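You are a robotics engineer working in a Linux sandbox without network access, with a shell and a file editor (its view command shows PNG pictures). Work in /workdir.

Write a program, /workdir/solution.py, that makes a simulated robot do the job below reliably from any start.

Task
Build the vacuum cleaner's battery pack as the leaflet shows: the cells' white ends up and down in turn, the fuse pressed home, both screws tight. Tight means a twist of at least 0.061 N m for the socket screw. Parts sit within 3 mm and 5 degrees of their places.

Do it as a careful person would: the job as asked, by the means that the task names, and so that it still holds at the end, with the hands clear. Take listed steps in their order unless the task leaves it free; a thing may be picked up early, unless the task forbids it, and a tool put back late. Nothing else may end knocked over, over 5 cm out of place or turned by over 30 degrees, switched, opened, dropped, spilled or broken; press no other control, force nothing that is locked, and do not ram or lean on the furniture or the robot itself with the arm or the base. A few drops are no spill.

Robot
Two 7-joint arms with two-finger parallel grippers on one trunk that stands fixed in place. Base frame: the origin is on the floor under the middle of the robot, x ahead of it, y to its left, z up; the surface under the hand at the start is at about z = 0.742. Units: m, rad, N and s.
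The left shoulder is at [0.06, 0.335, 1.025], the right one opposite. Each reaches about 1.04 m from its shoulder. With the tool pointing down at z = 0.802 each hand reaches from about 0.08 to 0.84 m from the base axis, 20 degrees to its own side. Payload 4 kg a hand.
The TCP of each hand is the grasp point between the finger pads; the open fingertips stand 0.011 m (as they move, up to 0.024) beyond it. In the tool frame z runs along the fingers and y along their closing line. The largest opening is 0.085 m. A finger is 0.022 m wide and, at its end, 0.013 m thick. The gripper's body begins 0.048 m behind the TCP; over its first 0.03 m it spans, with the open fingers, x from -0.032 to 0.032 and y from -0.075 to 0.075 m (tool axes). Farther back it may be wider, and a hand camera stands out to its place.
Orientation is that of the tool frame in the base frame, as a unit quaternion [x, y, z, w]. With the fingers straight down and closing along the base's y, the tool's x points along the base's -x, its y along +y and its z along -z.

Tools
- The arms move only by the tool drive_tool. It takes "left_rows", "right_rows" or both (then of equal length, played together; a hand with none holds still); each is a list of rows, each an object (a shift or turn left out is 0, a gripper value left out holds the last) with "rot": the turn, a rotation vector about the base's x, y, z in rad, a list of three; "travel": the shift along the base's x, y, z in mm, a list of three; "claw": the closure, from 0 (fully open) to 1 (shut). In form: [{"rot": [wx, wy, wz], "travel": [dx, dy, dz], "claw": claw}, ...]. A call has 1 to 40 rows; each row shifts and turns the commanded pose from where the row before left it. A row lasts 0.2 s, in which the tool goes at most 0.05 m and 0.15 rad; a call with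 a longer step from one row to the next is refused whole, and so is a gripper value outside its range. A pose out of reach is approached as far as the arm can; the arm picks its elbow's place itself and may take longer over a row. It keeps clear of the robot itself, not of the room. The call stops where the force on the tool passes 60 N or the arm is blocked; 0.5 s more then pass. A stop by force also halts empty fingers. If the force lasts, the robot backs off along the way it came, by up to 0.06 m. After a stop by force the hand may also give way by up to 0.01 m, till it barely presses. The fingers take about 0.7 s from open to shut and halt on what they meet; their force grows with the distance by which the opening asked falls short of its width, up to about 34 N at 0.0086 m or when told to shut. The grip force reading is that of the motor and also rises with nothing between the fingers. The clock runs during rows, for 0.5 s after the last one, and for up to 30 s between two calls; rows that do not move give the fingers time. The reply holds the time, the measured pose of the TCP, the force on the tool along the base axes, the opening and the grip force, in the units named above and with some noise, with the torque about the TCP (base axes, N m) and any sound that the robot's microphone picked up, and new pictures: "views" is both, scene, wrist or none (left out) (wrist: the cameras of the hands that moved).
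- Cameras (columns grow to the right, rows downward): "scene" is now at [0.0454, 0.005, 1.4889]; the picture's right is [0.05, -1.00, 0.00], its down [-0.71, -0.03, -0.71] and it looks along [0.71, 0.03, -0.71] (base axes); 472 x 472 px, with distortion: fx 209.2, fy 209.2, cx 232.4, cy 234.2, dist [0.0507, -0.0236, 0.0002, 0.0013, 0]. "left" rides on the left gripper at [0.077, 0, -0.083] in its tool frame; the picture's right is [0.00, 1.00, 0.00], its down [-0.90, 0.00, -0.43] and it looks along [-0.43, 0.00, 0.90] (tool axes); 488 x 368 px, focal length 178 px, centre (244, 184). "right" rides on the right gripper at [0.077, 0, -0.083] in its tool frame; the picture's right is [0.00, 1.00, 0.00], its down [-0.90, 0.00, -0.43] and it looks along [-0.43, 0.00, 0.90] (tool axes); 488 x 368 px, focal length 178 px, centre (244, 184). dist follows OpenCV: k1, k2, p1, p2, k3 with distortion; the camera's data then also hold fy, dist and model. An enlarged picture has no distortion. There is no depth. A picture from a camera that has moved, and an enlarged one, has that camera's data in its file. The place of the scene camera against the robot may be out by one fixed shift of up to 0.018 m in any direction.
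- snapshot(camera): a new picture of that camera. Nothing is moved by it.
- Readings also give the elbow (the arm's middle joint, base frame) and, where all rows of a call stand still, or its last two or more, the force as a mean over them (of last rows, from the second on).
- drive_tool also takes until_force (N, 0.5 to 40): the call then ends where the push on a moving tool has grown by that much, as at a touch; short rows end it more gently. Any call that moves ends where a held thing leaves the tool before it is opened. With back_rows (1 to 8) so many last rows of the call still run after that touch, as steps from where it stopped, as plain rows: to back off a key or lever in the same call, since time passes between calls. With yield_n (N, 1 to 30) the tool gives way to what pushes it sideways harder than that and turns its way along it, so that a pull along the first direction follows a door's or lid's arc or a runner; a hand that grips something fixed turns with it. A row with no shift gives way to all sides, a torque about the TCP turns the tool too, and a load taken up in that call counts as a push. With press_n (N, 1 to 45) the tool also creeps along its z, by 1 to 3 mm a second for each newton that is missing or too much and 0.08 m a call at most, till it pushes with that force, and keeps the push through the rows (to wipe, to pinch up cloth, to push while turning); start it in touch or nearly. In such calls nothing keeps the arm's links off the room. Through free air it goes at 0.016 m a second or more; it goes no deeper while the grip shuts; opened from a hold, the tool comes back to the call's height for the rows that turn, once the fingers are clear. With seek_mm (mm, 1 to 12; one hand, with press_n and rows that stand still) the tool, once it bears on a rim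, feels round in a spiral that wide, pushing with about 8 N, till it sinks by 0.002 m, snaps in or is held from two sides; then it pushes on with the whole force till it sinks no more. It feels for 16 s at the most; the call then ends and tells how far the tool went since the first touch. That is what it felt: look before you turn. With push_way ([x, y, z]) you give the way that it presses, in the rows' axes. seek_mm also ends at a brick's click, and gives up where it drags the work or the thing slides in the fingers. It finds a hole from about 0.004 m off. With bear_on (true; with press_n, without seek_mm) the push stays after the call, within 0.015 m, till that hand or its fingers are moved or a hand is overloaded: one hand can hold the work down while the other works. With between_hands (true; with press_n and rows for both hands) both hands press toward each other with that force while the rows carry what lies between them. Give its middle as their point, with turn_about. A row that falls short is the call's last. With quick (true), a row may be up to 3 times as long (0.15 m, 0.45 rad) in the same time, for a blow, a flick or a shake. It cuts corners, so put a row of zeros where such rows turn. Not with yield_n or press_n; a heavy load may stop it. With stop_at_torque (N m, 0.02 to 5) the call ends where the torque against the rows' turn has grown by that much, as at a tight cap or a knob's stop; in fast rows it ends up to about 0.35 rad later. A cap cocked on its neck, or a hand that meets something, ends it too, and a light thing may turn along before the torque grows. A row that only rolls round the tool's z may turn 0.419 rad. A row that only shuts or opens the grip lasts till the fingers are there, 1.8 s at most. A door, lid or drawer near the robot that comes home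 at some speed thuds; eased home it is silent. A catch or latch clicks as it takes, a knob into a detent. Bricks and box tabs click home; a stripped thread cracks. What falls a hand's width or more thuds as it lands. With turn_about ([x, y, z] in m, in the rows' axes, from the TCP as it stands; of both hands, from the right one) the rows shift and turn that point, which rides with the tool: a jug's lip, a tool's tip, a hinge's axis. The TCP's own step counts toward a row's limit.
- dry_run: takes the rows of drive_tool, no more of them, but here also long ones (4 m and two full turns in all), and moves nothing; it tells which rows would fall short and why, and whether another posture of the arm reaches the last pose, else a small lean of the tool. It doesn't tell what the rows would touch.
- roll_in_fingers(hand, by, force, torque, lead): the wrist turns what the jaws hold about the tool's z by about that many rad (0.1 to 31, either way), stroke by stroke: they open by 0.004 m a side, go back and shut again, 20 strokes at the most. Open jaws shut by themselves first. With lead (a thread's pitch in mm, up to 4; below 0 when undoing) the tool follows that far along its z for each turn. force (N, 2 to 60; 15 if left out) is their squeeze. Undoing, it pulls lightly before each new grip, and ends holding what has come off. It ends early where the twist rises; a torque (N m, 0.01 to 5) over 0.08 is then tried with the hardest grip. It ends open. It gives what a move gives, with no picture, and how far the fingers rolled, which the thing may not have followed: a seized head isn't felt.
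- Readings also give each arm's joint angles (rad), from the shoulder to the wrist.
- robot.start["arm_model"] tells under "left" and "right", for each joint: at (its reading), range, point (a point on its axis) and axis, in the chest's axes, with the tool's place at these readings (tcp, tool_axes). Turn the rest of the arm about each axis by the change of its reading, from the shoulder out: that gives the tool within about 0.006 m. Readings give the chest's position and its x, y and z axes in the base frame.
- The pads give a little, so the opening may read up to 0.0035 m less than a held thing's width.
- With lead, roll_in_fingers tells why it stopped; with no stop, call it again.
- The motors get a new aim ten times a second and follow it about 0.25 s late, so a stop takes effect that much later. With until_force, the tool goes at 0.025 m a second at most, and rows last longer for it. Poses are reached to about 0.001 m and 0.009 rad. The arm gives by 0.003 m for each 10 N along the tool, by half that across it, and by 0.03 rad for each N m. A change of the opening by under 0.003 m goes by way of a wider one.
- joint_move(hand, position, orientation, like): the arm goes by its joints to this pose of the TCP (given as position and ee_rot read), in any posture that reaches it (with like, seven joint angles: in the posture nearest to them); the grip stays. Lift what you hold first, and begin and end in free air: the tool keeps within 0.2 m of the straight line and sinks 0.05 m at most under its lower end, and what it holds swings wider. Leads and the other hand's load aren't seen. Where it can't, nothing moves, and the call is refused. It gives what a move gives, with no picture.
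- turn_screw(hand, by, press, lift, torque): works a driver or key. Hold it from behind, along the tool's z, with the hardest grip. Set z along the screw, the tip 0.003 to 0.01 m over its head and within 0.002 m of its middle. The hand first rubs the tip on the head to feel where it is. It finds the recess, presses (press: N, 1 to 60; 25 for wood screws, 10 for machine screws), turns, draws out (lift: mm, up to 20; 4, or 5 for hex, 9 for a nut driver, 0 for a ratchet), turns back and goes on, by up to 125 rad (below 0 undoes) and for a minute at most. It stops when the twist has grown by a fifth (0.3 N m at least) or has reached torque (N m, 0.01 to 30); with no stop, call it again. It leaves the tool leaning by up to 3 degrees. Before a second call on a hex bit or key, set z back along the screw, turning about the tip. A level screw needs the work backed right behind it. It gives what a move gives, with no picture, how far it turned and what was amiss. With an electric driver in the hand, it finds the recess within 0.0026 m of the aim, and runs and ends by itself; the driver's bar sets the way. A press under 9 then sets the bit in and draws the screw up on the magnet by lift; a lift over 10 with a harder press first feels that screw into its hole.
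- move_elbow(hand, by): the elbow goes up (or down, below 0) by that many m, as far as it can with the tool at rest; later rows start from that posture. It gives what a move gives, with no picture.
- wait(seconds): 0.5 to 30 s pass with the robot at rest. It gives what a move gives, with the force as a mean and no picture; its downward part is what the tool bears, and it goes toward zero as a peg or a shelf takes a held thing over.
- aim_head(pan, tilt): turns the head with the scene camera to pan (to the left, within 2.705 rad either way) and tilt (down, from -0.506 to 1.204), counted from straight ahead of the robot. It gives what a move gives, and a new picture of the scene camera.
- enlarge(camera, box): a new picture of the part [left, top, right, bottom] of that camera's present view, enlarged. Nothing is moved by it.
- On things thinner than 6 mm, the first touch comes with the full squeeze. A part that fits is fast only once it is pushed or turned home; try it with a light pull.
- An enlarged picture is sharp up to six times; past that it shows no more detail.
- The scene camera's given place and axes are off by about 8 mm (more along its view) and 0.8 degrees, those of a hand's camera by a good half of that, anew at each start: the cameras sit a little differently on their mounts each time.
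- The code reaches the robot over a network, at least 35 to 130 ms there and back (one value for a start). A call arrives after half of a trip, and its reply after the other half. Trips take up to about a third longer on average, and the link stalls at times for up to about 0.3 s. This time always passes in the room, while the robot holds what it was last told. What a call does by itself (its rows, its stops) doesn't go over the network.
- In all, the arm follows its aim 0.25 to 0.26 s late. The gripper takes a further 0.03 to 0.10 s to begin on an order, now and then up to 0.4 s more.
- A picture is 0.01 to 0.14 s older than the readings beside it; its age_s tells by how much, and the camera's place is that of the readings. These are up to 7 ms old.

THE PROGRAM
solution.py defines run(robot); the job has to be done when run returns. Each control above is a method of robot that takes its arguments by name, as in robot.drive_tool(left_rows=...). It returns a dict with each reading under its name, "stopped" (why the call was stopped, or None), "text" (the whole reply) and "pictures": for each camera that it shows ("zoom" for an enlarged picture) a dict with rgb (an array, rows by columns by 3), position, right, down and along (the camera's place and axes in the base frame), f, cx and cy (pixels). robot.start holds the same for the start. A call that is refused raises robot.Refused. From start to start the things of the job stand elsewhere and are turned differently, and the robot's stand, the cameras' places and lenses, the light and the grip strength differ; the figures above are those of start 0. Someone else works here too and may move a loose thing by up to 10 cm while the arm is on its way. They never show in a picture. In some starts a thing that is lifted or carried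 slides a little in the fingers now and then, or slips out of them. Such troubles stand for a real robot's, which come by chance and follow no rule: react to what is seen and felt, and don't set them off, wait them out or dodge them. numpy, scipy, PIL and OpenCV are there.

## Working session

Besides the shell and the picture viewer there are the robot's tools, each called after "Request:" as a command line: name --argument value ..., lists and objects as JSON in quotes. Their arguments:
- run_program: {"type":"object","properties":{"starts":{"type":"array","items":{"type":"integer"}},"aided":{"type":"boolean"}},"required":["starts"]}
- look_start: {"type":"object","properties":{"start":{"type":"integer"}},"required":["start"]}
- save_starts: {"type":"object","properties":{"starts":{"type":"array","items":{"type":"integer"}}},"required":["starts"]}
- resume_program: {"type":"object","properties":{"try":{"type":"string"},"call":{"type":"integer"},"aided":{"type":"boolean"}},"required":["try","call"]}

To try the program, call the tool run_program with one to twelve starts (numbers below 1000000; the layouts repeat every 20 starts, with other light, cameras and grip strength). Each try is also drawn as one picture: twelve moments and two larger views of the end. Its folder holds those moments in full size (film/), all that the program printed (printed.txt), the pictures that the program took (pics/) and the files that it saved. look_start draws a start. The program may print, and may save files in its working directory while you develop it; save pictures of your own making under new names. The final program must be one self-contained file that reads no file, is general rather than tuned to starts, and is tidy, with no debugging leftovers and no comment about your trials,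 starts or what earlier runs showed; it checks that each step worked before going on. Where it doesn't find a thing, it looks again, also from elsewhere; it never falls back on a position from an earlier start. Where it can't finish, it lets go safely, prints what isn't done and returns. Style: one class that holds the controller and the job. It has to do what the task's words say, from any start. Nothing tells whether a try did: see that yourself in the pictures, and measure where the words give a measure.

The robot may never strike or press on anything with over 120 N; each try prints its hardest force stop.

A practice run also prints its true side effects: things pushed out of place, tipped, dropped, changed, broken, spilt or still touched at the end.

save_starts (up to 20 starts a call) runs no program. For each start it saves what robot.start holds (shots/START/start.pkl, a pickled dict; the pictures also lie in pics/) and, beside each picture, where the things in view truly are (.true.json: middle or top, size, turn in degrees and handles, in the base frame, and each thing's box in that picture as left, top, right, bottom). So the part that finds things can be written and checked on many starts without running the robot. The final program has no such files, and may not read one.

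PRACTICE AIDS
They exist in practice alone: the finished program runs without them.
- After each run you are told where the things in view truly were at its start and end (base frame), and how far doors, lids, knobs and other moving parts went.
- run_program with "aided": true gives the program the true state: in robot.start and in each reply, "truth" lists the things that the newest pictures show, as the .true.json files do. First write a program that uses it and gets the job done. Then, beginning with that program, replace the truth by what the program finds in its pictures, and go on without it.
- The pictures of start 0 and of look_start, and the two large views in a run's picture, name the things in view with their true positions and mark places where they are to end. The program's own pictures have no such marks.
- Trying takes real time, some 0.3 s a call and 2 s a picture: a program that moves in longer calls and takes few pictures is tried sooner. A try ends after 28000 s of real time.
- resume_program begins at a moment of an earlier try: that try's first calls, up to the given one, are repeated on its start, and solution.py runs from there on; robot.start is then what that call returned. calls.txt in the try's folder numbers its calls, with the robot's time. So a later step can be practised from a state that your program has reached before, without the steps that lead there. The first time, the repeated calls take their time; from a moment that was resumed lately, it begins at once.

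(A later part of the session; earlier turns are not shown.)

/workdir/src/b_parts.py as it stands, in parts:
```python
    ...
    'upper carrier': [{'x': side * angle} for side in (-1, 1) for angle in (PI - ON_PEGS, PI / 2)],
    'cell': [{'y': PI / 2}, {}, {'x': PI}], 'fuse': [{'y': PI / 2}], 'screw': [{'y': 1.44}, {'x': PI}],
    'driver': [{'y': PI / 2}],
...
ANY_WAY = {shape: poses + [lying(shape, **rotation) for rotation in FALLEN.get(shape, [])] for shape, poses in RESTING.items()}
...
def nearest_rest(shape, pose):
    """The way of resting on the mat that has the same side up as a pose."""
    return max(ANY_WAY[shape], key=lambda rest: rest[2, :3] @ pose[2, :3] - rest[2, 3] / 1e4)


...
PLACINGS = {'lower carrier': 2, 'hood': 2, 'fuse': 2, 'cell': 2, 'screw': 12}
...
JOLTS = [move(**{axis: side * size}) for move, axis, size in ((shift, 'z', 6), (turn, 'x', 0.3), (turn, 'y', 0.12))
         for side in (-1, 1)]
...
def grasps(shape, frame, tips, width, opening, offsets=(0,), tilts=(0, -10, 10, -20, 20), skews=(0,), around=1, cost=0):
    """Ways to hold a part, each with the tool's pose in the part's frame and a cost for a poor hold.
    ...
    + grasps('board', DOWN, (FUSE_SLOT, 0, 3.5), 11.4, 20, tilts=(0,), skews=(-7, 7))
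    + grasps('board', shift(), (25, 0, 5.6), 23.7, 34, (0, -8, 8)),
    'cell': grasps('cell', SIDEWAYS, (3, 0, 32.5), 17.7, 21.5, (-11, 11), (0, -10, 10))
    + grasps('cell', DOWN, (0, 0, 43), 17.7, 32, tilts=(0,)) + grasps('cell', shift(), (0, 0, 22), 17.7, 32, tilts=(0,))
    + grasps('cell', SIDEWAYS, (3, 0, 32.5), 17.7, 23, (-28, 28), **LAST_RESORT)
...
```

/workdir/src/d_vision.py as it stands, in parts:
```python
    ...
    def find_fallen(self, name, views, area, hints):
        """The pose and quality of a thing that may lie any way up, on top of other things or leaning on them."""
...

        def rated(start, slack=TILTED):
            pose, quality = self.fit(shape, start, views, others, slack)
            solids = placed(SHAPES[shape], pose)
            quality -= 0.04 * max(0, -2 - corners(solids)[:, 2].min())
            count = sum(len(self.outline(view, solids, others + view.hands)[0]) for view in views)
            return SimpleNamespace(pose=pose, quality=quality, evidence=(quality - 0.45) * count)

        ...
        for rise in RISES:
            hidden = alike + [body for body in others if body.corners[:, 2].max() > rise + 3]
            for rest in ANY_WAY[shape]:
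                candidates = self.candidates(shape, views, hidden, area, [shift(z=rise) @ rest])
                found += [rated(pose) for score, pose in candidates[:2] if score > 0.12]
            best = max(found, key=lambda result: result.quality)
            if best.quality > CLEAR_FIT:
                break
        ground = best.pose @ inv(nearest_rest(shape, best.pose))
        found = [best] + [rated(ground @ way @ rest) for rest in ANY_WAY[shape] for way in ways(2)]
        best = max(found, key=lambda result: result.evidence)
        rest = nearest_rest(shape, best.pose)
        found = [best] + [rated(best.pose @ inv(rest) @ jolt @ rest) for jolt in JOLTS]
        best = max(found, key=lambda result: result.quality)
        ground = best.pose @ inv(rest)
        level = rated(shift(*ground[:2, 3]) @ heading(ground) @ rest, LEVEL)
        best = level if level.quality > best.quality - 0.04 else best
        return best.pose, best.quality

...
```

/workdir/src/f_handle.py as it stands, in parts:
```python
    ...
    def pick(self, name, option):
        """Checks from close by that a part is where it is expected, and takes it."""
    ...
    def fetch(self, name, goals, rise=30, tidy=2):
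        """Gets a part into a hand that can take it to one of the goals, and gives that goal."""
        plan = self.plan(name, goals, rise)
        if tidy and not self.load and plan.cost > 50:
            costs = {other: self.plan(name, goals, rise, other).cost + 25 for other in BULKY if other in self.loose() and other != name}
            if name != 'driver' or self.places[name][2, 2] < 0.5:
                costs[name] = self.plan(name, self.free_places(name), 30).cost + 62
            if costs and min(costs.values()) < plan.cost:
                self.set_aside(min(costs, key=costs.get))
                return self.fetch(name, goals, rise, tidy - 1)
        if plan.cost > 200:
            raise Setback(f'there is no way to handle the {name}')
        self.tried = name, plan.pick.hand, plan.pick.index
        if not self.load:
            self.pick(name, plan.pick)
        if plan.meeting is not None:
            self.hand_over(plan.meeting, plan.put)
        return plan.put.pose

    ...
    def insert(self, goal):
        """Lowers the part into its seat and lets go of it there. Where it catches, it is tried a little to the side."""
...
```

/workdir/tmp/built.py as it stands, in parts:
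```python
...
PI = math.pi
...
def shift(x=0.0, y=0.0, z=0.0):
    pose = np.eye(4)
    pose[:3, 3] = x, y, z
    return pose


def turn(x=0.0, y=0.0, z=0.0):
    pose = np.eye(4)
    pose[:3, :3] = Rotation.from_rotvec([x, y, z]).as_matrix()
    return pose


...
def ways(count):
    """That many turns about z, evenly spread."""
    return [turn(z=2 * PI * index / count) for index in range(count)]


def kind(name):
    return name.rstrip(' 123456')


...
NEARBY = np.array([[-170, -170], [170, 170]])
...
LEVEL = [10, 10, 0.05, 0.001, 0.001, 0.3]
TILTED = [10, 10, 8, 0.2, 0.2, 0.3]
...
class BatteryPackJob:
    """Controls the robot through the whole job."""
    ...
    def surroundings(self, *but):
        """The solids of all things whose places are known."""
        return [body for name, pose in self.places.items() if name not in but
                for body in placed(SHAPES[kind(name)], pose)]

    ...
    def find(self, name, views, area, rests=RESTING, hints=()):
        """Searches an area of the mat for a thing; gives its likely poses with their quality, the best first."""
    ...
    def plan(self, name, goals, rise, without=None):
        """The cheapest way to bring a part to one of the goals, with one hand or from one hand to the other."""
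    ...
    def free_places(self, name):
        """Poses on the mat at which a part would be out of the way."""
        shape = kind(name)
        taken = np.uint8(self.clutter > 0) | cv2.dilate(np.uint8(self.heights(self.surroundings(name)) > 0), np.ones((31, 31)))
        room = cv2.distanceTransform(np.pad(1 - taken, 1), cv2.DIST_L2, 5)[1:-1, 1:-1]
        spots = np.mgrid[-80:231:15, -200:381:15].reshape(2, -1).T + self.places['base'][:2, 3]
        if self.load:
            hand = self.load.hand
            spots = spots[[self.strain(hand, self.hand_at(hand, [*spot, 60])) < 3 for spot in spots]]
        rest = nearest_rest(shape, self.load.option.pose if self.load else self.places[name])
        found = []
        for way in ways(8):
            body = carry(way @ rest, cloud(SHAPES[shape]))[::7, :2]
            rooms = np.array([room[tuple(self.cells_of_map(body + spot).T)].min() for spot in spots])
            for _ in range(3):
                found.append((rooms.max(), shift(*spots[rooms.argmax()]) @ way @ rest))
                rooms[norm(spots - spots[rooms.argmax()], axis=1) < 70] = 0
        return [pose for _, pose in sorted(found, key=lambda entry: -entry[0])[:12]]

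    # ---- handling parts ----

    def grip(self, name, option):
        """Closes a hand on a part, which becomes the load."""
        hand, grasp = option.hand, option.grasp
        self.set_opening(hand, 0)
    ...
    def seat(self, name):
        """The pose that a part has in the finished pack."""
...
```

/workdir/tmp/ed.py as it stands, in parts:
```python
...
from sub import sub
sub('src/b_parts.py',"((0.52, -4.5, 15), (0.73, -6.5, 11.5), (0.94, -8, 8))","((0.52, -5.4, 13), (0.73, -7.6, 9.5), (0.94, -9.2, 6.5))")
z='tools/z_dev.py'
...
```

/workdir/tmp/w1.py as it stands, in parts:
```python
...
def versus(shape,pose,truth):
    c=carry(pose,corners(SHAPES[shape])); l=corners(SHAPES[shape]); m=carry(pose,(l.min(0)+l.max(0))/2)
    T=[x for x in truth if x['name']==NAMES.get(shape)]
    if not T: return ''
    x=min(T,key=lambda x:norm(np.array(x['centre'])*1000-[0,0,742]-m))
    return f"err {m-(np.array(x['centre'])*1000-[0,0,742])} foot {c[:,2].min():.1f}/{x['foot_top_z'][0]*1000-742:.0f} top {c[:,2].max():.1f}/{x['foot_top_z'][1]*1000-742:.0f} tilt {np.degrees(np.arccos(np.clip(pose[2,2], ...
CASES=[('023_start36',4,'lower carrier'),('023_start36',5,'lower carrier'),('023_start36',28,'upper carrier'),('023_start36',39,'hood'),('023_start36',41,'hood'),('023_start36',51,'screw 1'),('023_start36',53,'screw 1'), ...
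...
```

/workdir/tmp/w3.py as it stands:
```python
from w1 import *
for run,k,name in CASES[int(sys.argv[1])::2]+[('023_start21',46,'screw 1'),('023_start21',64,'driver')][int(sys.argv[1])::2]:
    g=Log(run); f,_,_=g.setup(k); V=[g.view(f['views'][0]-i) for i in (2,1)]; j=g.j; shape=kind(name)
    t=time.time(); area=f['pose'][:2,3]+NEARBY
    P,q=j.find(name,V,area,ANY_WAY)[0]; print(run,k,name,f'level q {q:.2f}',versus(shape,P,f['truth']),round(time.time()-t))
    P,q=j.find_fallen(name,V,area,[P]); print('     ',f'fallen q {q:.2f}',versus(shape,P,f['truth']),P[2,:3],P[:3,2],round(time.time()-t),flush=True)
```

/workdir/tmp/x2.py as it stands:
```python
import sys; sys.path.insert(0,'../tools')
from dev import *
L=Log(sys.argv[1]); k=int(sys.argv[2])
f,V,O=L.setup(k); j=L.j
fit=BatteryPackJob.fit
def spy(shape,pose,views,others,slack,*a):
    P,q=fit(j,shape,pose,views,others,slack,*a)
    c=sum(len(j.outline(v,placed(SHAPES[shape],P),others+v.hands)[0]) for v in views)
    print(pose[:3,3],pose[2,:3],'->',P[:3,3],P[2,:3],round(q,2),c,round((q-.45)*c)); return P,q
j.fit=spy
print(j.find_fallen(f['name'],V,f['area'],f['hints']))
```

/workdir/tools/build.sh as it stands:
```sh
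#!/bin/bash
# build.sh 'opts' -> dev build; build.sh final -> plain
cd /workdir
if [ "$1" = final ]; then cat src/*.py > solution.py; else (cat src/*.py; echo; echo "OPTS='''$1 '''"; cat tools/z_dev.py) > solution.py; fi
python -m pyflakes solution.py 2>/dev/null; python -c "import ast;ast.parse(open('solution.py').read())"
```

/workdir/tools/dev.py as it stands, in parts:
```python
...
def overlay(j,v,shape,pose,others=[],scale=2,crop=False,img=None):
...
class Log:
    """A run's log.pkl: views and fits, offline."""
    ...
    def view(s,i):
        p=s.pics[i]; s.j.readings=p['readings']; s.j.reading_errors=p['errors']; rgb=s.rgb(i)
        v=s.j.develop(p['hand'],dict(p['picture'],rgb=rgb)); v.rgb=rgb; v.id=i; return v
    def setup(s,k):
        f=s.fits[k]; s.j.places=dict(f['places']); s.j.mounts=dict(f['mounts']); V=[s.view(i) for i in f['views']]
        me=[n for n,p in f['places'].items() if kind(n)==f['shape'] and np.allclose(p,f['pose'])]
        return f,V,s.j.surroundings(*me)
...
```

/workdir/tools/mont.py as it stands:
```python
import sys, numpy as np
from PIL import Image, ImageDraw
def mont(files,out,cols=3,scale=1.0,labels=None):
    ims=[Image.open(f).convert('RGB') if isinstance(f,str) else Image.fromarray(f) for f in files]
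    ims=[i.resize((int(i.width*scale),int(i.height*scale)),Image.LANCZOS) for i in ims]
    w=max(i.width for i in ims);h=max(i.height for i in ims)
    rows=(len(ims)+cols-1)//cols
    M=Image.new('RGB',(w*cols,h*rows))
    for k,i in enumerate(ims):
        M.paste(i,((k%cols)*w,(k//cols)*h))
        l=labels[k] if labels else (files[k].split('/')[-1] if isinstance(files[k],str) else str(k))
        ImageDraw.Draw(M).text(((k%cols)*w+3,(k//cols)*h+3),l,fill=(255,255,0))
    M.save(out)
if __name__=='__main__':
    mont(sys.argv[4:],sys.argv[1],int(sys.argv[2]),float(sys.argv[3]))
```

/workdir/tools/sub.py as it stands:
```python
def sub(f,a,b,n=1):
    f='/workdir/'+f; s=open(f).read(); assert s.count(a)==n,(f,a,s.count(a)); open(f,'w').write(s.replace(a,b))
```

View /workdir/tmp/a.png

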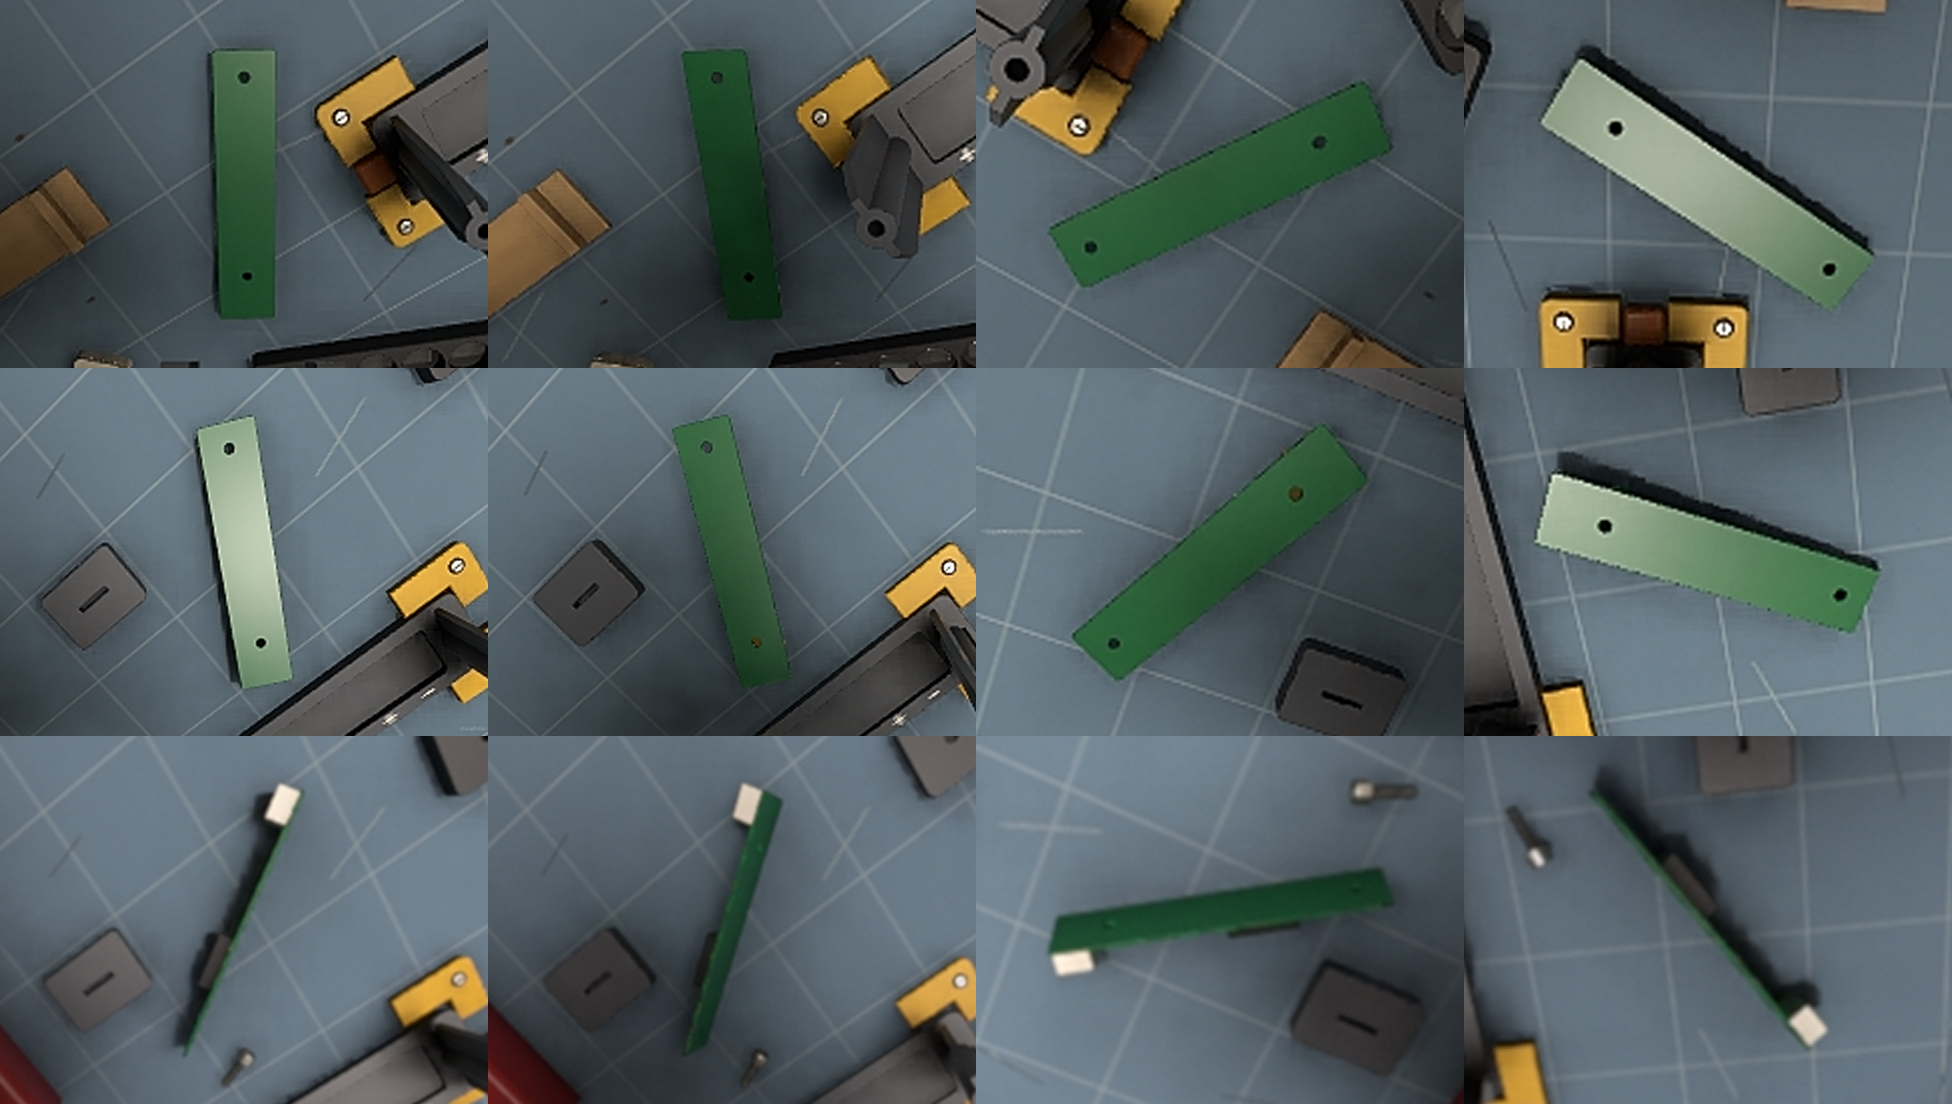

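```bash
cd /workdir; python - <<'E'
import sys; sys.path.insert(0,'tools')
from sub import sub
sub('src/d_vision.py',"""        ground = best.pose @ inv(nearest_rest(shape, best.pose))
        found = [best] + [rated(ground @ way @ rest) for rest in ANY_WAY[shape] for way in ways(2)]
        best = max(found, key=lambda result: result.evidence)
        rest = nearest_rest(shape, best.pose)
        found = [best] + [rated(best.pose @ inv(rest) @ jolt @ rest) for jolt in JOLTS]
        best = max(found, key=lambda result: result.quality)
""","""        for _ in range(3):
            before, ground = best, best.pose @ inv(nearest_rest(shape, best.pose))
            found = [best] + [rated(ground @ way @ rest) for rest in ANY_WAY[shape] for way in ways(2)]
            best = max(found, key=lambda result: result.evidence)
            rest = nearest_rest(shape, best.pose)
            found = [best] + [rated(best.pose @ inv(rest) @ jolt @ rest) for jolt in JOLTS]
            best = max(found, key=lambda result: result.quality)
            if best.quality < before.quality + 0.05:
                break
""")
sub('src/f_handle.py',"if plan.cost > 200:","if plan.cost == math.inf:")
sub('src/b_parts.py',"""    'cell': [{'y': PI / 2}, {}, {'x': PI}],""","""    'board': [{'x': side * (PI / 2 + 0.24)} for side in (-1, 1)],
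    'cell': [{'y': PI / 2}, {}, {'x': PI}],""")
sub('src/b_parts.py',"""    + grasps('board', shift(), (25, 0, 5.6), 23.7, 34, (0, -8, 8)),""","""    + grasps('board', shift(), (25, 0, 5.6), 23.7, 34, (0, -8, 8))
    + [grasp for side in (-1, 1)
       for grasp in grasps('board', turn(x=side * PI / 2), (49.2, -side, 4.8), 9.6, 22, tilts=(0, -20, 20))],""")
E
cd tmp; cat > x3.py <<'E'
from w1 import *
for a in sys.argv[1:]:
    run,ks=a.split(':'); L=Log(run)
    for k in map(int,ks.split(',')):
        f,V,O=L.setup(k); j=L.j; t=time.time()
        P,q=j.find_fallen(f['name'],V,f['area'],f['hints']); print(run,k,f['name'],f'q {f["q"]:.2f}->{q:.2f}',versus(f['shape'],P,f['truth']),round(time.time()-t),flush=True)
        if f['name'] in('board','lower carrier','hood'):
            j.places[f['name']]=P; j.load=None; seat=j.places['base']@shift(z={'hood':10,'lower carrier':4}.get(f['name'],64))
            p=j.plan(f['name'],[seat@w for w in ways(PLACINGS.get(f['name'],1))],30); print('   plan',round(p.cost,1),*([p.pick.hand,p.pick.index,p.put.hand,p.put.index] if p.cost<1e9 else []))
E
(python x3.py 024_start2:16,18,31,43,56 > xa.txt 2>&1 &); python x3.py 024_start2:58,50 024_start5:7,12,30,36 024_start3:60,89 024_start1:7,43; sleep 20; cat xa.txt
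```

```text
024_start2 58 board q 0.56->0.55 err [-0.64 -0.18 -0.23] foot 0.0/-2 top 23.4/24 tilt 103.7/103 84
   plan 32.1 left 45 right 0
024_start2 50 upper carrier q 0.76->0.76 err [-0.24  0.3   0.52] foot 0.0/0 top 17.0/17 tilt 0.0/0 88
024_start5 7 hood q 0.90->0.90 err [-0.44  0.54 -0.49] foot -0.0/0 top 89.0/89 tilt 0.0/0 59
   plan -0.4 left 1 left 1
024_start5 12 board q 0.94->0.94 err [ 0.12 -0.27  0.42] foot -0.4/-2 top 9.3/10 tilt 180.0/179 34
   plan 32.5 left 35 right 4
024_start5 30 board q 0.99->0.99 err [-0.05  0.54 -0.11] foot -0.5/-4 top 16.3/16 tilt 173.8/175 28
   plan 33.0 right 18 left 1
024_start5 36 lower carrier q 0.79->0.79 err [-0.16  0.33  0.45] foot -0.1/0 top 13.0/13 tilt 0.0/0 18
   plan 5.6 left 20 left 20
024_start3 60 driver q 0.84->0.84 err [-0.91 -0.75  0.58] foot -0.5/-5 top 24.3/29 tilt 91.2/90 34
024_start3 89 screw 2 q 0.91->0.91 err [-0.29 -0.71  0.75] foot -0.0/-3 top 9.3/10 tilt 82.5/82 5
024_start1 7 cell 1 q 0.91->0.91 err [ 0.52 -0.2   0.08] foot -0.4/-1 top 32.5/33 tilt 76.1/76 10
024_start1 43 cell 4 q 0.95->0.95 err [-0.05  0.29  0.14] foot -1.5/0 top 27.8/26 tilt 100.4/98 10
024_start2 16 lower carrier q 0.90->0.89 err [ 0.17 -0.18 -2.72] foot 4.9/6 top 19.7/25 tilt 177.2/3 49
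   plan 243.7 left 101 right 0
024_start2 18 lower carrier q 0.97->0.97 err [-0.75 -0.32  0.05] foot 5.2/6 top 24.9/25 tilt 167.6/3 18
   plan 220.1 left 108 right 1
024_start2 31 upper carrier q 0.70->0.70 err [-0.35 -0.1   0.91] foot 2.0/0 top 27.4/31 tilt 4.9/8 105
024_start2 43 hood q 0.97->0.97 err [-0.19 -0.15 -0.66] foot 6.8/8 top 51.8/52 tilt 88.2/89 26
   plan 209.1 right 173 left 1
024_start2 56 board q 0.39->0.52 err [-0.57 -0.24 -0.23] foot 0.0/-2 top 23.4/24 tilt 103.7/103 89
   plan 32.2 left 45 right 0
```

```bash
cd /workdir/tmp; python x2.py 024_start2 16 | tail -22; python - <<'E'
import sys; sys.path.insert(0,'../tools')
from dev import *
L=Log('024_start2'); f,V,O=L.setup(16); print([x for x in f['truth'] if 'lower' in x['name']][0])
j=L.j
P=f['result']@shift(z=13)@turn(x=PI)
for dz in (0,3,6):
  for rx in (0,):
    R,q=j.fit('lower carrier',shift(z=dz)@P,V,O,TILTED); print(R[:3,3],R[2,:3],q)
ims=[overlay(j,v,'lower carrier',R,O,scale=2,crop=True) for v in V]
cv2.imwrite('a.png',np.hstack(ims)[...,::-1])
E
```

```text
[483.64  -7.58  24.7 ] [ 0.01 -0.05 -1.  ] -> [483.43  -7.36  18.77] [ 0.   -0.05 -1.  ] 0.89 448 198
[480.13  -5.34  18.3 ] [ 0.01  0.25 -0.97] -> [480.54  -6.07  25.97] [-0.08  0.29 -0.95] 0.83 443 169
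[486.66  -9.41  17.94] [ 0.01 -0.34 -0.94] -> [483.42  -7.39  18.71] [ 0.01 -0.05 -1.  ] 0.89 448 198
[482.59  -8.71  18.6 ] [ 0.13 -0.05 -0.99] -> [483.42  -7.4   18.64] [ 0.01 -0.05 -1.  ] 0.89 448 197
[484.23  -6.07  18.62] [-0.11 -0.05 -0.99] -> [483.44  -7.35  18.72] [ 0.   -0.05 -1.  ] 0.89 448 198
[482.93  -6.98   5.76] [0.   0.05 1.  ] -> [481.06  -4.6    3.21] [0.08 0.42 0.91] 0.61 2646 428
[482.93  -6.98   5.76] [-0.   -0.05  1.  ] -> [481.06  -4.6    3.21] [-0.08 -0.42  0.91] 0.61 2646 428
[483.43  -7.36  18.77] [ 0.   -0.05 -1.  ] -> [483.42  -7.39  18.68] [ 0.01 -0.05 -1.  ] 0.89 447 197
[483.43  -7.36  18.77] [-0.    0.05 -1.  ] -> [483.42  -7.39  18.68] [-0.01  0.05 -1.  ] 0.89 447 197
[477.88  -3.9   18.51] [ 0.    1.   -0.05] -> [478.1   -5.28  17.15] [ 0.02  0.79 -0.61] 0.8 450 157
[488.93 -10.78  17.88] [-0.    1.    0.05] -> [489.37 -12.59  12.36] [0.03 0.89 0.45] 0.43 2757 -67
[483.2   -7.18  12.78] [ 0.   -0.05 -1.  ] -> [483.42  -7.41  18.65] [ 0.01 -0.05 -1.  ] 0.89 448 197
[483.66  -7.53  24.77] [ 0.   -0.05 -1.  ] -> [483.42  -7.37  18.79] [ 0.   -0.05 -1.  ] 0.89 448 198
[480.14  -5.31  18.38] [ 0.    0.25 -0.97] -> [480.56  -6.06  25.99] [-0.08  0.29 -0.95] 0.83 443 169
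[486.67  -9.37  18.01] [ 0.   -0.34 -0.94] -> [483.42  -7.39  18.74] [ 0.01 -0.05 -1.  ] 0.89 448 197
[482.6   -8.68  18.67] [ 0.12 -0.05 -0.99] -> [483.42  -7.4   18.64] [ 0.01 -0.05 -1.  ] 0.89 448 197
[484.25  -6.03  18.69] [-0.12 -0.05 -0.99] -> [483.44  -7.35  18.71] [ 0.   -0.05 -1.  ] 0.89 448 198
[482.92  -6.99  13.03] [ 0.  0. -1.] -> [485.11  -5.31  13.04] [ 0. -0. -1.] 0.78 453 147
(array([[  0.53,   0.85,  -0.04, 483.42],
       [  0.85,  -0.53,   0.03,  -7.37],
       [  0.  ,  -0.05,  -1.  ,  18.79],
       [  0.  ,   0.  ,   0.  ,   1.  ]]), np.float64(0.8929365765688896))
{'name': 'lower cell carrier', 'centre': [0.483, -0.007, 0.757], 'size': [0.13, 0.025, 0.013], 'yaw': -122.0, 'tilt': 3, 'foot_top_z': [0.748, 0.767]}
[480.83  -4.59   3.79] [-0.07 -0.42  0.9 ] 0.6136283909482219
[481.07  -4.81   3.64] [-0.07 -0.41  0.91] 0.6165290001710619
[481.39  -5.06   3.22] [-0.08 -0.39  0.92] 0.6127513020428841
```

View /workdir/tmp/a.png

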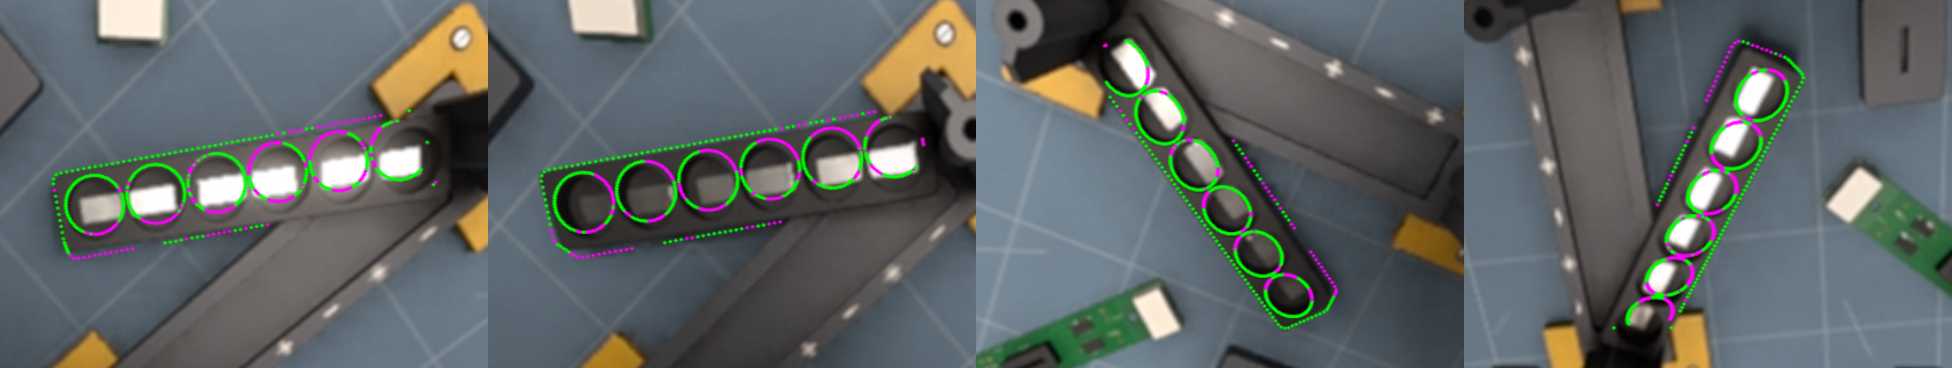

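```bash
cd /workdir; python - <<'E'
import sys; sys.path.insert(0,'tools')
from sub import sub
sub('src/d_vision.py',"""        def rated(start, slack=TILTED):
            pose, quality = self.fit(shape, start, views, others, slack)
""","""        def rated(start, slack=TILTED, span=8):
            pose, quality = self.fit(shape, start, views, others, slack, span=span)
""")
sub('src/d_vision.py',"""        for _ in range(3):
            before, ground = best, best.pose @ inv(nearest_rest(shape, best.pose))
            found = [best] + [rated(ground @ way @ rest) for rest in ANY_WAY[shape] for way in ways(2)]
""","""        for span in (8, 2.5):
            ground = best.pose @ inv(nearest_rest(shape, best.pose))
            found = [best] + [rated(ground @ way @ rest, span=span) for rest in ANY_WAY[shape] for way in ways(2)]
""")
sub('src/d_vision.py',"""            found = [best] + [rated(best.pose @ inv(rest) @ jolt @ rest) for jolt in JOLTS]
            best = max(found, key=lambda result: result.quality)
            if best.quality < before.quality + 0.05:
                break
""","""            found = [best] + [rated(best.pose @ inv(rest) @ jolt @ rest, span=span) for jolt in JOLTS]
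            best = max(found, key=lambda result: result.quality)
""")
E
cd tmp; sed -i 's/def spy(shape,pose,views,others,slack,\*a):/def spy(shape,pose,views,others,slack,*a,**k):/; s/slack,\*a)$/slack,*a,**k)/' x2.py; python x2.py 024_start2 16 | tail -18
```

```text
[484.23  -6.07  18.62] [-0.11 -0.05 -0.99] -> [483.44  -7.35  18.72] [ 0.   -0.05 -1.  ] 0.89 448 198
[482.93  -6.98   5.76] [0.   0.05 1.  ] -> [482.39  -7.12   7.8 ] [-0.03  0.04  1.  ] 0.64 2728 524
[482.93  -6.98   5.76] [-0.   -0.05  1.  ] -> [482.39  -7.12   7.8 ] [ 0.03 -0.04  1.  ] 0.64 2728 524
[483.43  -7.36  18.77] [ 0.   -0.05 -1.  ] -> [483.42  -7.39  18.69] [ 0.01 -0.05 -1.  ] 0.89 447 196
[483.43  -7.36  18.77] [-0.    0.05 -1.  ] -> [483.42  -7.39  18.69] [-0.01  0.05 -1.  ] 0.89 447 196
[477.88  -3.9   18.51] [ 0.    1.   -0.05] -> [478.69  -5.3   14.9 ] [-0.01  0.89 -0.46] 0.75 461 137
[488.93 -10.78  17.88] [-0.    1.    0.05] -> [488.03  -8.47   4.44] [-0.03  0.97  0.25] 0.45 1469 5
[482.1   -7.16   1.8 ] [ 0.03 -0.04  1.  ] -> [483.56  -8.33   0.16] [0.06 0.07 1.  ] 0.53 2734 222
[482.68  -7.08  13.79] [ 0.03 -0.04  1.  ] -> [482.39  -7.12   7.8 ] [ 0.03 -0.04  1.  ] 0.64 2728 524
[482.39  -7.12   7.8 ] [ 0.03 -0.33  0.94] -> [481.3   -4.81   3.07] [-0.09 -0.4   0.91] 0.61 2638 431
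[482.39  -7.12   7.8 ] [0.03 0.26 0.97] -> [487.34  -9.42   2.2 ] [-0.05  0.67  0.74] 0.57 2326 282
[482.39  -7.12   7.8 ] [ 0.15 -0.04  0.99] -> [482.39  -7.12   7.8 ] [ 0.03 -0.04  1.  ] 0.64 2728 525
[482.39  -7.12   7.8 ] [-0.09 -0.04  1.  ] -> [482.39  -7.12   7.8 ] [ 0.03 -0.04  1.  ] 0.64 2728 518
[482.39  -7.12   0.  ] [0. 0. 1.] -> [484.32  -6.7    0.02] [-0.  0.  1.] 0.52 2737 196
(array([[ -0.53,   0.84,   0.05, 482.39],
       [ -0.84,  -0.54,   0.01,  -7.12],
       [  0.03,  -0.04,   1.  ,   7.8 ],
       [  0.  ,   0.  ,   0.  ,   1.  ]]), np.float64(0.6423786286771034))
```

```bash
cd /workdir/tmp; (python x3.py 024_start2:18,31,43,56 024_start3:60,89 > xa.txt 2>&1; python w3.py 0 >> xa.txt 2>&1 ) & timeout 570 python x3.py  024_start5:7,12,30,36 024_start1:7,43; timeout 300 python w3.py 1 | grep fallen; wait; grep -v level xa.txt
```

```text
024_start5 7 hood q 0.90->0.90 err [-0.44  0.54 -0.49] foot -0.0/0 top 89.0/89 tilt 0.0/0 59
   plan -0.4 left 1 left 1
024_start5 12 board q 0.94->0.94 err [ 0.12 -0.27  0.42] foot -0.4/-2 top 9.3/10 tilt 180.0/179 43
   plan 32.5 left 35 right 4
024_start5 30 board q 0.99->0.99 err [-0.1   0.45 -0.13] foot -0.5/-4 top 16.1/16 tilt 174.4/175 38
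   plan 32.9 right 18 left 1
024_start5 36 lower carrier q 0.79->0.79 err [-0.16  0.33  0.45] foot -0.1/0 top 13.0/13 tilt 0.0/0 26
   plan 5.6 left 20 left 20
024_start1 7 cell 1 q 0.91->0.91 err [ 0.52 -0.2   0.08] foot -0.4/-1 top 32.5/33 tilt 76.1/76 14
024_start1 43 cell 4 q 0.95->0.95 err [-0.05  0.29  0.14] foot -1.5/0 top 27.8/26 tilt 100.4/98 12
      fallen q 0.83 err [0.5  0.83 0.07] foot 3.2/4 top 22.9/22 tilt 7.1/2 [ 0.03 -0.12  0.99] [ 0.01 -0.12  0.99] 19
      fallen q 0.97 err [ 0.36  0.14 -1.01] foot -1.3/-1 top 65.3/67 tilt 90.3/90 [ 0.16  0.99 -0.  ] [ 0.07  1.   -0.  ] 40
      fallen q 0.95 err [0.94 0.29 0.75] foot -0.0/-3 top 9.3/10 tilt 82.5/83 [-0.99  0.    0.13] [ 0.83 -0.54  0.13] 5
      fallen q 0.80 err [ 0.04 -0.24 -0.41] foot -0.0/-5 top 23.2/28 tilt 90.0/90 [-1.  0.  0.] [-0.67  0.74  0.  ] 33
      fallen q 0.94 err [-0.51  0.88 -0.16] foot -0.0/-3 top 17.7/21 tilt 90.0/90 [-1. -0. -0.] [ 0.22 -0.98 -0.  ] 11
      fallen q 0.76 err [ 0.3  -0.48 -0.4 ] foot -0.0/-5 top 23.2/28 tilt 90.0/90 [-1. -0.  0.] [-0.38 -0.93  0.  ] 30
024_start2 18 lower carrier q 0.97->0.62 err [-0.33 -0.07 -0.54] foot 5.5/6 top 23.4/25 tilt 2.9/3 26
   plan 33.7 left 0 left 0
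024_start2 31 upper carrier q 0.70->0.70 err [-0.3  -0.09  0.9 ] foot 2.0/0 top 27.4/31 tilt 4.8/8 113
024_start2 43 hood q 0.97->0.97 err [-0.19 -0.15 -0.66] foot 6.8/8 top 51.8/52 tilt 88.2/89 35
   plan 209.1 right 173 left 1
024_start2 56 board q 0.39->0.52 err [-0.57 -0.24 -0.23] foot 0.0/-2 top 23.4/24 tilt 103.7/103 89
   plan 32.2 left 45 right 0
024_start3 60 driver q 0.84->0.84 err [-0.91 -0.75  0.58] foot -0.5/-5 top 24.3/29 tilt 91.2/90 39
024_start3 89 screw 2 q 0.91->0.90 err [-0.29 -0.7   0.75] foot -0.0/-3 top 9.3/10 tilt 82.5/82 7
      fallen q 0.84 err [ 0.66  0.64 -0.33] foot 3.2/4 top 22.1/22 tilt 4.9/2 [ 0.03 -0.08  1.  ] [ 0.02 -0.08  1.  ] 18
      fallen q 0.93 err [-0.46  0.58 -6.5 ] foot -0.0/0 top 17.0/29 tilt 0.0/10 [-0.  0.  1.] [-0. -0.  1.] 49
      fallen q 0.98 err [ 0.26 -0.02 -0.33] foot -0.7/-1 top 66.0/67 tilt 89.6/90 [0.16 0.99 0.01] [0.07 1.   0.01] 28
      fallen q 0.90 err [0.89 0.1  0.75] foot -0.0/-3 top 9.3/10 tilt 82.5/83 [-0.99  0.    0.13] [ 0.83 -0.54  0.13] 4
      fallen q 0.80 err [-0.45 -0.17 -3.44] foot 0.0/4 top 13.1/17 tilt 0.0/0 [ 0. -0.  1.] [0. 0. 1.] 18
      fallen q 0.90 err [-0.56  0.35  0.75] foot -0.0/-4 top 9.3/10 tilt 82.5/83 [-0.99  0.    0.13] [ 0.8  -0.59  0.13] 6
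```

```bash
cd /workdir/tmp; cat > x4.py <<'E'
from w1 import *
run,k,name=CASES[int(sys.argv[1])]
g=Log(run); f,_,_=g.setup(k); V=[g.view(f['views'][0]-i) for i in (2,1)]; j=g.j; shape=kind(name)
area=f['pose'][:2,3]+NEARBY
P,q=j.find(name,V,area,ANY_WAY)[0]
fit=BatteryPackJob.fit
def spy(shape,pose,views,others,slack,*a,**k):
    R,q=fit(j,shape,pose,views,others,slack,*a,**k)
    if q>.7: print(k,slack==LEVEL,round(q,2),versus(shape,R,f['truth']))
    return R,q
j.fit=spy
P,q=j.find_fallen(name,V,area,[P])
cv2.imwrite(f'a{sys.argv[1]}.png',np.hstack([overlay(j,v,shape,P,j.surroundings(name),scale=2,crop=True) for v in V+[g.view(f['views'][0])]])[...,::-1])
E
python x4.py 2 > xa.txt & python x4.py 8; wait; cat xa.txt; python -c "
import cv2,numpy as np; cv2.imwrite('a.png',np.vstack([cv2.imread('a2.png'),cv2.imread('a8.png')]))"
```

```text
{'span': 8} False 0.98 err [ 0.3  -0.36  0.72] foot 2.2/4 top 19.3/17 tilt 177.3/0
{'span': 8} False 0.98 err [ 0.3  -0.36  0.71] foot 2.2/4 top 19.3/17 tilt 177.3/0
{'span': 8} False 0.84 err [ 0.47  0.06 -0.18] foot 3.0/4 top 16.6/17 tilt 0.9/0
{'span': 8} False 0.84 err [ 0.47  0.06 -0.18] foot 3.0/4 top 16.6/17 tilt 0.9/0
{'span': 8} False 0.98 err [ 0.29 -0.38  0.79] foot 2.1/4 top 19.5/17 tilt 177.3/0
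{'span': 8} False 0.98 err [ 0.29 -0.38  0.79] foot 2.1/4 top 19.5/17 tilt 177.3/0
{'span': 8} False 0.86 err [ 0.29 -0.34  0.67] foot -5.3/4 top 26.7/17 tilt 122.1/0
{'span': 8} False 0.84 err [ 0.53  0.02 -0.14] foot 3.2/4 top 16.5/17 tilt 0.2/0
{'span': 8} False 0.7 err [-0.28  0.34 -3.75] foot -8.3/4 top 20.8/17 tilt 15.8/0
{'span': 8} False 0.74 err [ 0.41 -0.18 -1.12] foot -1.0/4 top 18.7/17 tilt 9.3/0
{'span': 2.5} False 0.84 err [ 0.45  0.07 -0.19] foot 3.0/4 top 16.6/17 tilt 1.0/0
{'span': 2.5} False 0.84 err [ 0.45  0.07 -0.19] foot 3.0/4 top 16.6/17 tilt 1.0/0
{'span': 2.5} False 0.98 err [ 0.29 -0.38  0.76] foot 2.1/4 top 19.4/17 tilt 177.3/0
{'span': 2.5} False 0.98 err [ 0.29 -0.38  0.76] foot 2.1/4 top 19.4/17 tilt 177.3/0
{'span': 2.5} False 0.81 err [-0.62  0.98 -0.28] foot -6.6/4 top 26.1/17 tilt 109.2/0
{'span': 2.5} False 0.84 err [ 0.41  0.09 -0.23] foot 2.8/4 top 16.7/17 tilt 1.1/0
{'span': 2.5} False 0.84 err [ 0.44  0.08 -0.2 ] foot 2.9/4 top 16.7/17 tilt 1.2/0
{'span': 2.5} False 0.72 err [-0.    0.14 -2.7 ] foot -6.1/4 top 20.7/17 tilt 15.4/0
{'span': 2.5} False 0.84 err [ 0.45  0.07 -0.19] foot 2.9/4 top 16.7/17 tilt 1.0/0
{'span': 2.5} False 0.84 err [ 0.45  0.07 -0.19] foot 2.9/4 top 16.7/17 tilt 1.0/0
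{'span': 8} True 0.8 err [-0.45 -0.17 -3.44] foot 0.0/4 top 13.1/17 tilt 0.0/0
{'span': 8} False 0.93 err [ 0.02  0.44 -2.35] foot 0.7/0 top 22.8/29 tilt 4.6/10
{'span': 8} False 0.93 err [ 0.    0.42 -2.33] foot 0.7/0 top 22.8/29 tilt 4.6/10
{'span': 8} False 0.93 err [ 0.02  0.44 -2.36] foot 0.7/0 top 22.7/29 tilt 4.6/10
{'span': 8} False 0.94 err [ 0.02  0.43 -2.23] foot 0.7/0 top 23.0/29 tilt 4.7/10
{'span': 8} False 0.94 err [ 0.05  0.51 -2.13] foot 0.6/0 top 23.2/29 tilt 4.3/10
{'span': 8} False 0.94 err [-0.02  0.41 -2.29] foot 0.6/0 top 22.9/29 tilt 5.1/10
{'span': 8} False 0.93 err [ 0.01  0.42 -2.3 ] foot 0.7/0 top 22.8/29 tilt 4.6/10
{'span': 8} False 0.94 err [ 0.02  0.45 -2.23] foot 0.7/0 top 23.0/29 tilt 4.5/10
{'span': 2.5} False 0.94 err [ 0.    0.41 -2.33] foot 0.7/0 top 22.8/29 tilt 4.7/10
{'span': 2.5} False 0.93 err [ 0.04  0.48 -2.21] foot 0.6/0 top 23.0/29 tilt 4.6/10
{'span': 2.5} False 0.94 err [ 0.04  0.47 -2.19] foot 0.7/0 top 23.1/29 tilt 4.5/10
{'span': 2.5} False 0.93 err [ 0.09  0.55 -2.  ] foot 0.7/0 top 23.5/29 tilt 4.0/10
{'span': 2.5} False 0.94 err [-0.01  0.43 -2.22] foot 0.6/0 top 23.0/29 tilt 5.1/10
{'span': 2.5} False 0.94 err [ 0.02  0.44 -2.22] foot 0.7/0 top 23.0/29 tilt 4.5/10
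{'span': 2.5} False 0.94 err [ 0.01  0.42 -2.3 ] foot 0.7/0 top 22.9/29 tilt 4.7/10
{'span': 8} True 0.93 err [-0.46  0.58 -6.5 ] foot -0.0/0 top 17.0/29 tilt 0.0/10
```

View /workdir/tmp/a.png

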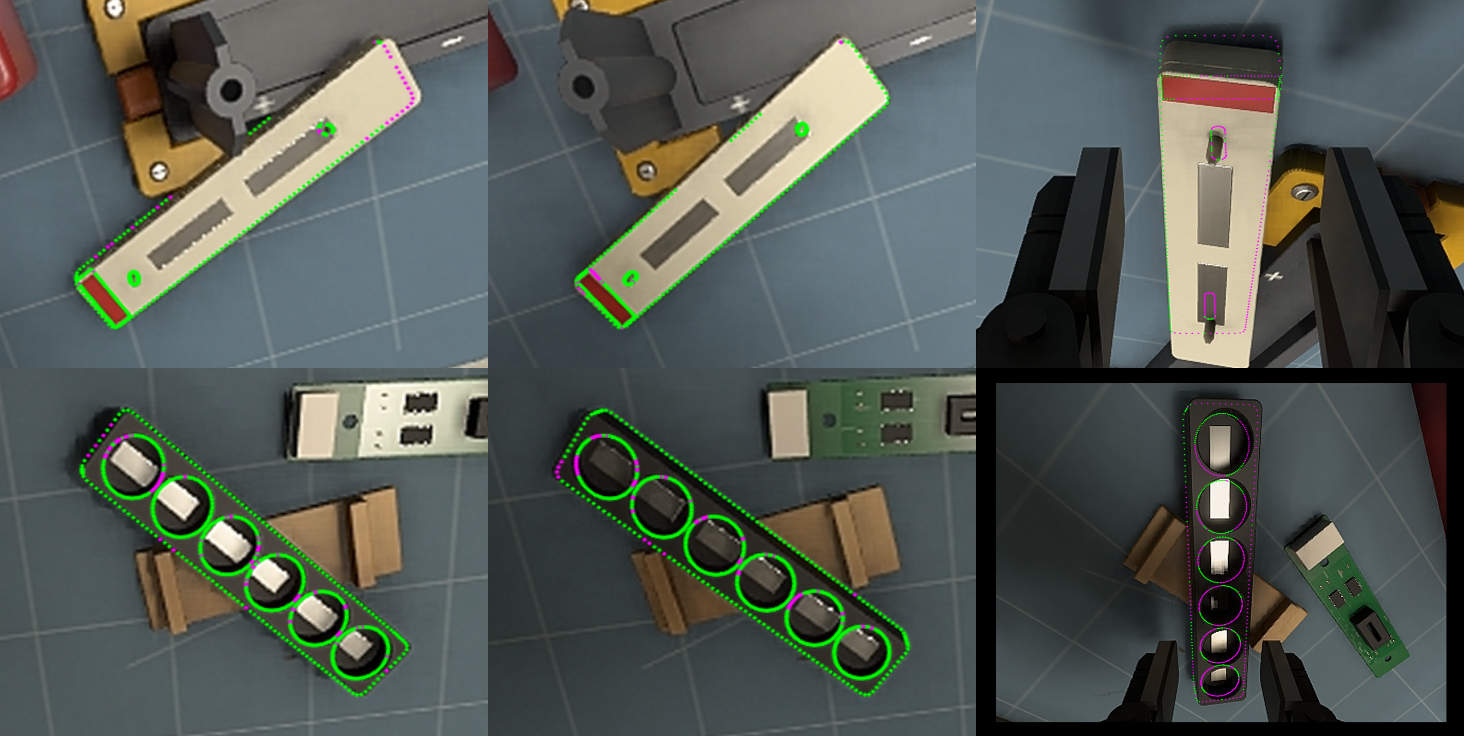

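```bash
cd /workdir; python - <<'E'
import sys; sys.path.insert(0,'tools')
from sub import sub
sub('src/d_vision.py',"level.quality > best.quality - 0.04","level.quality > best.quality - 0.015")
E
rm -f tmp/lock*; tools/build.sh "tries=4"
```

```text
(no output)
```

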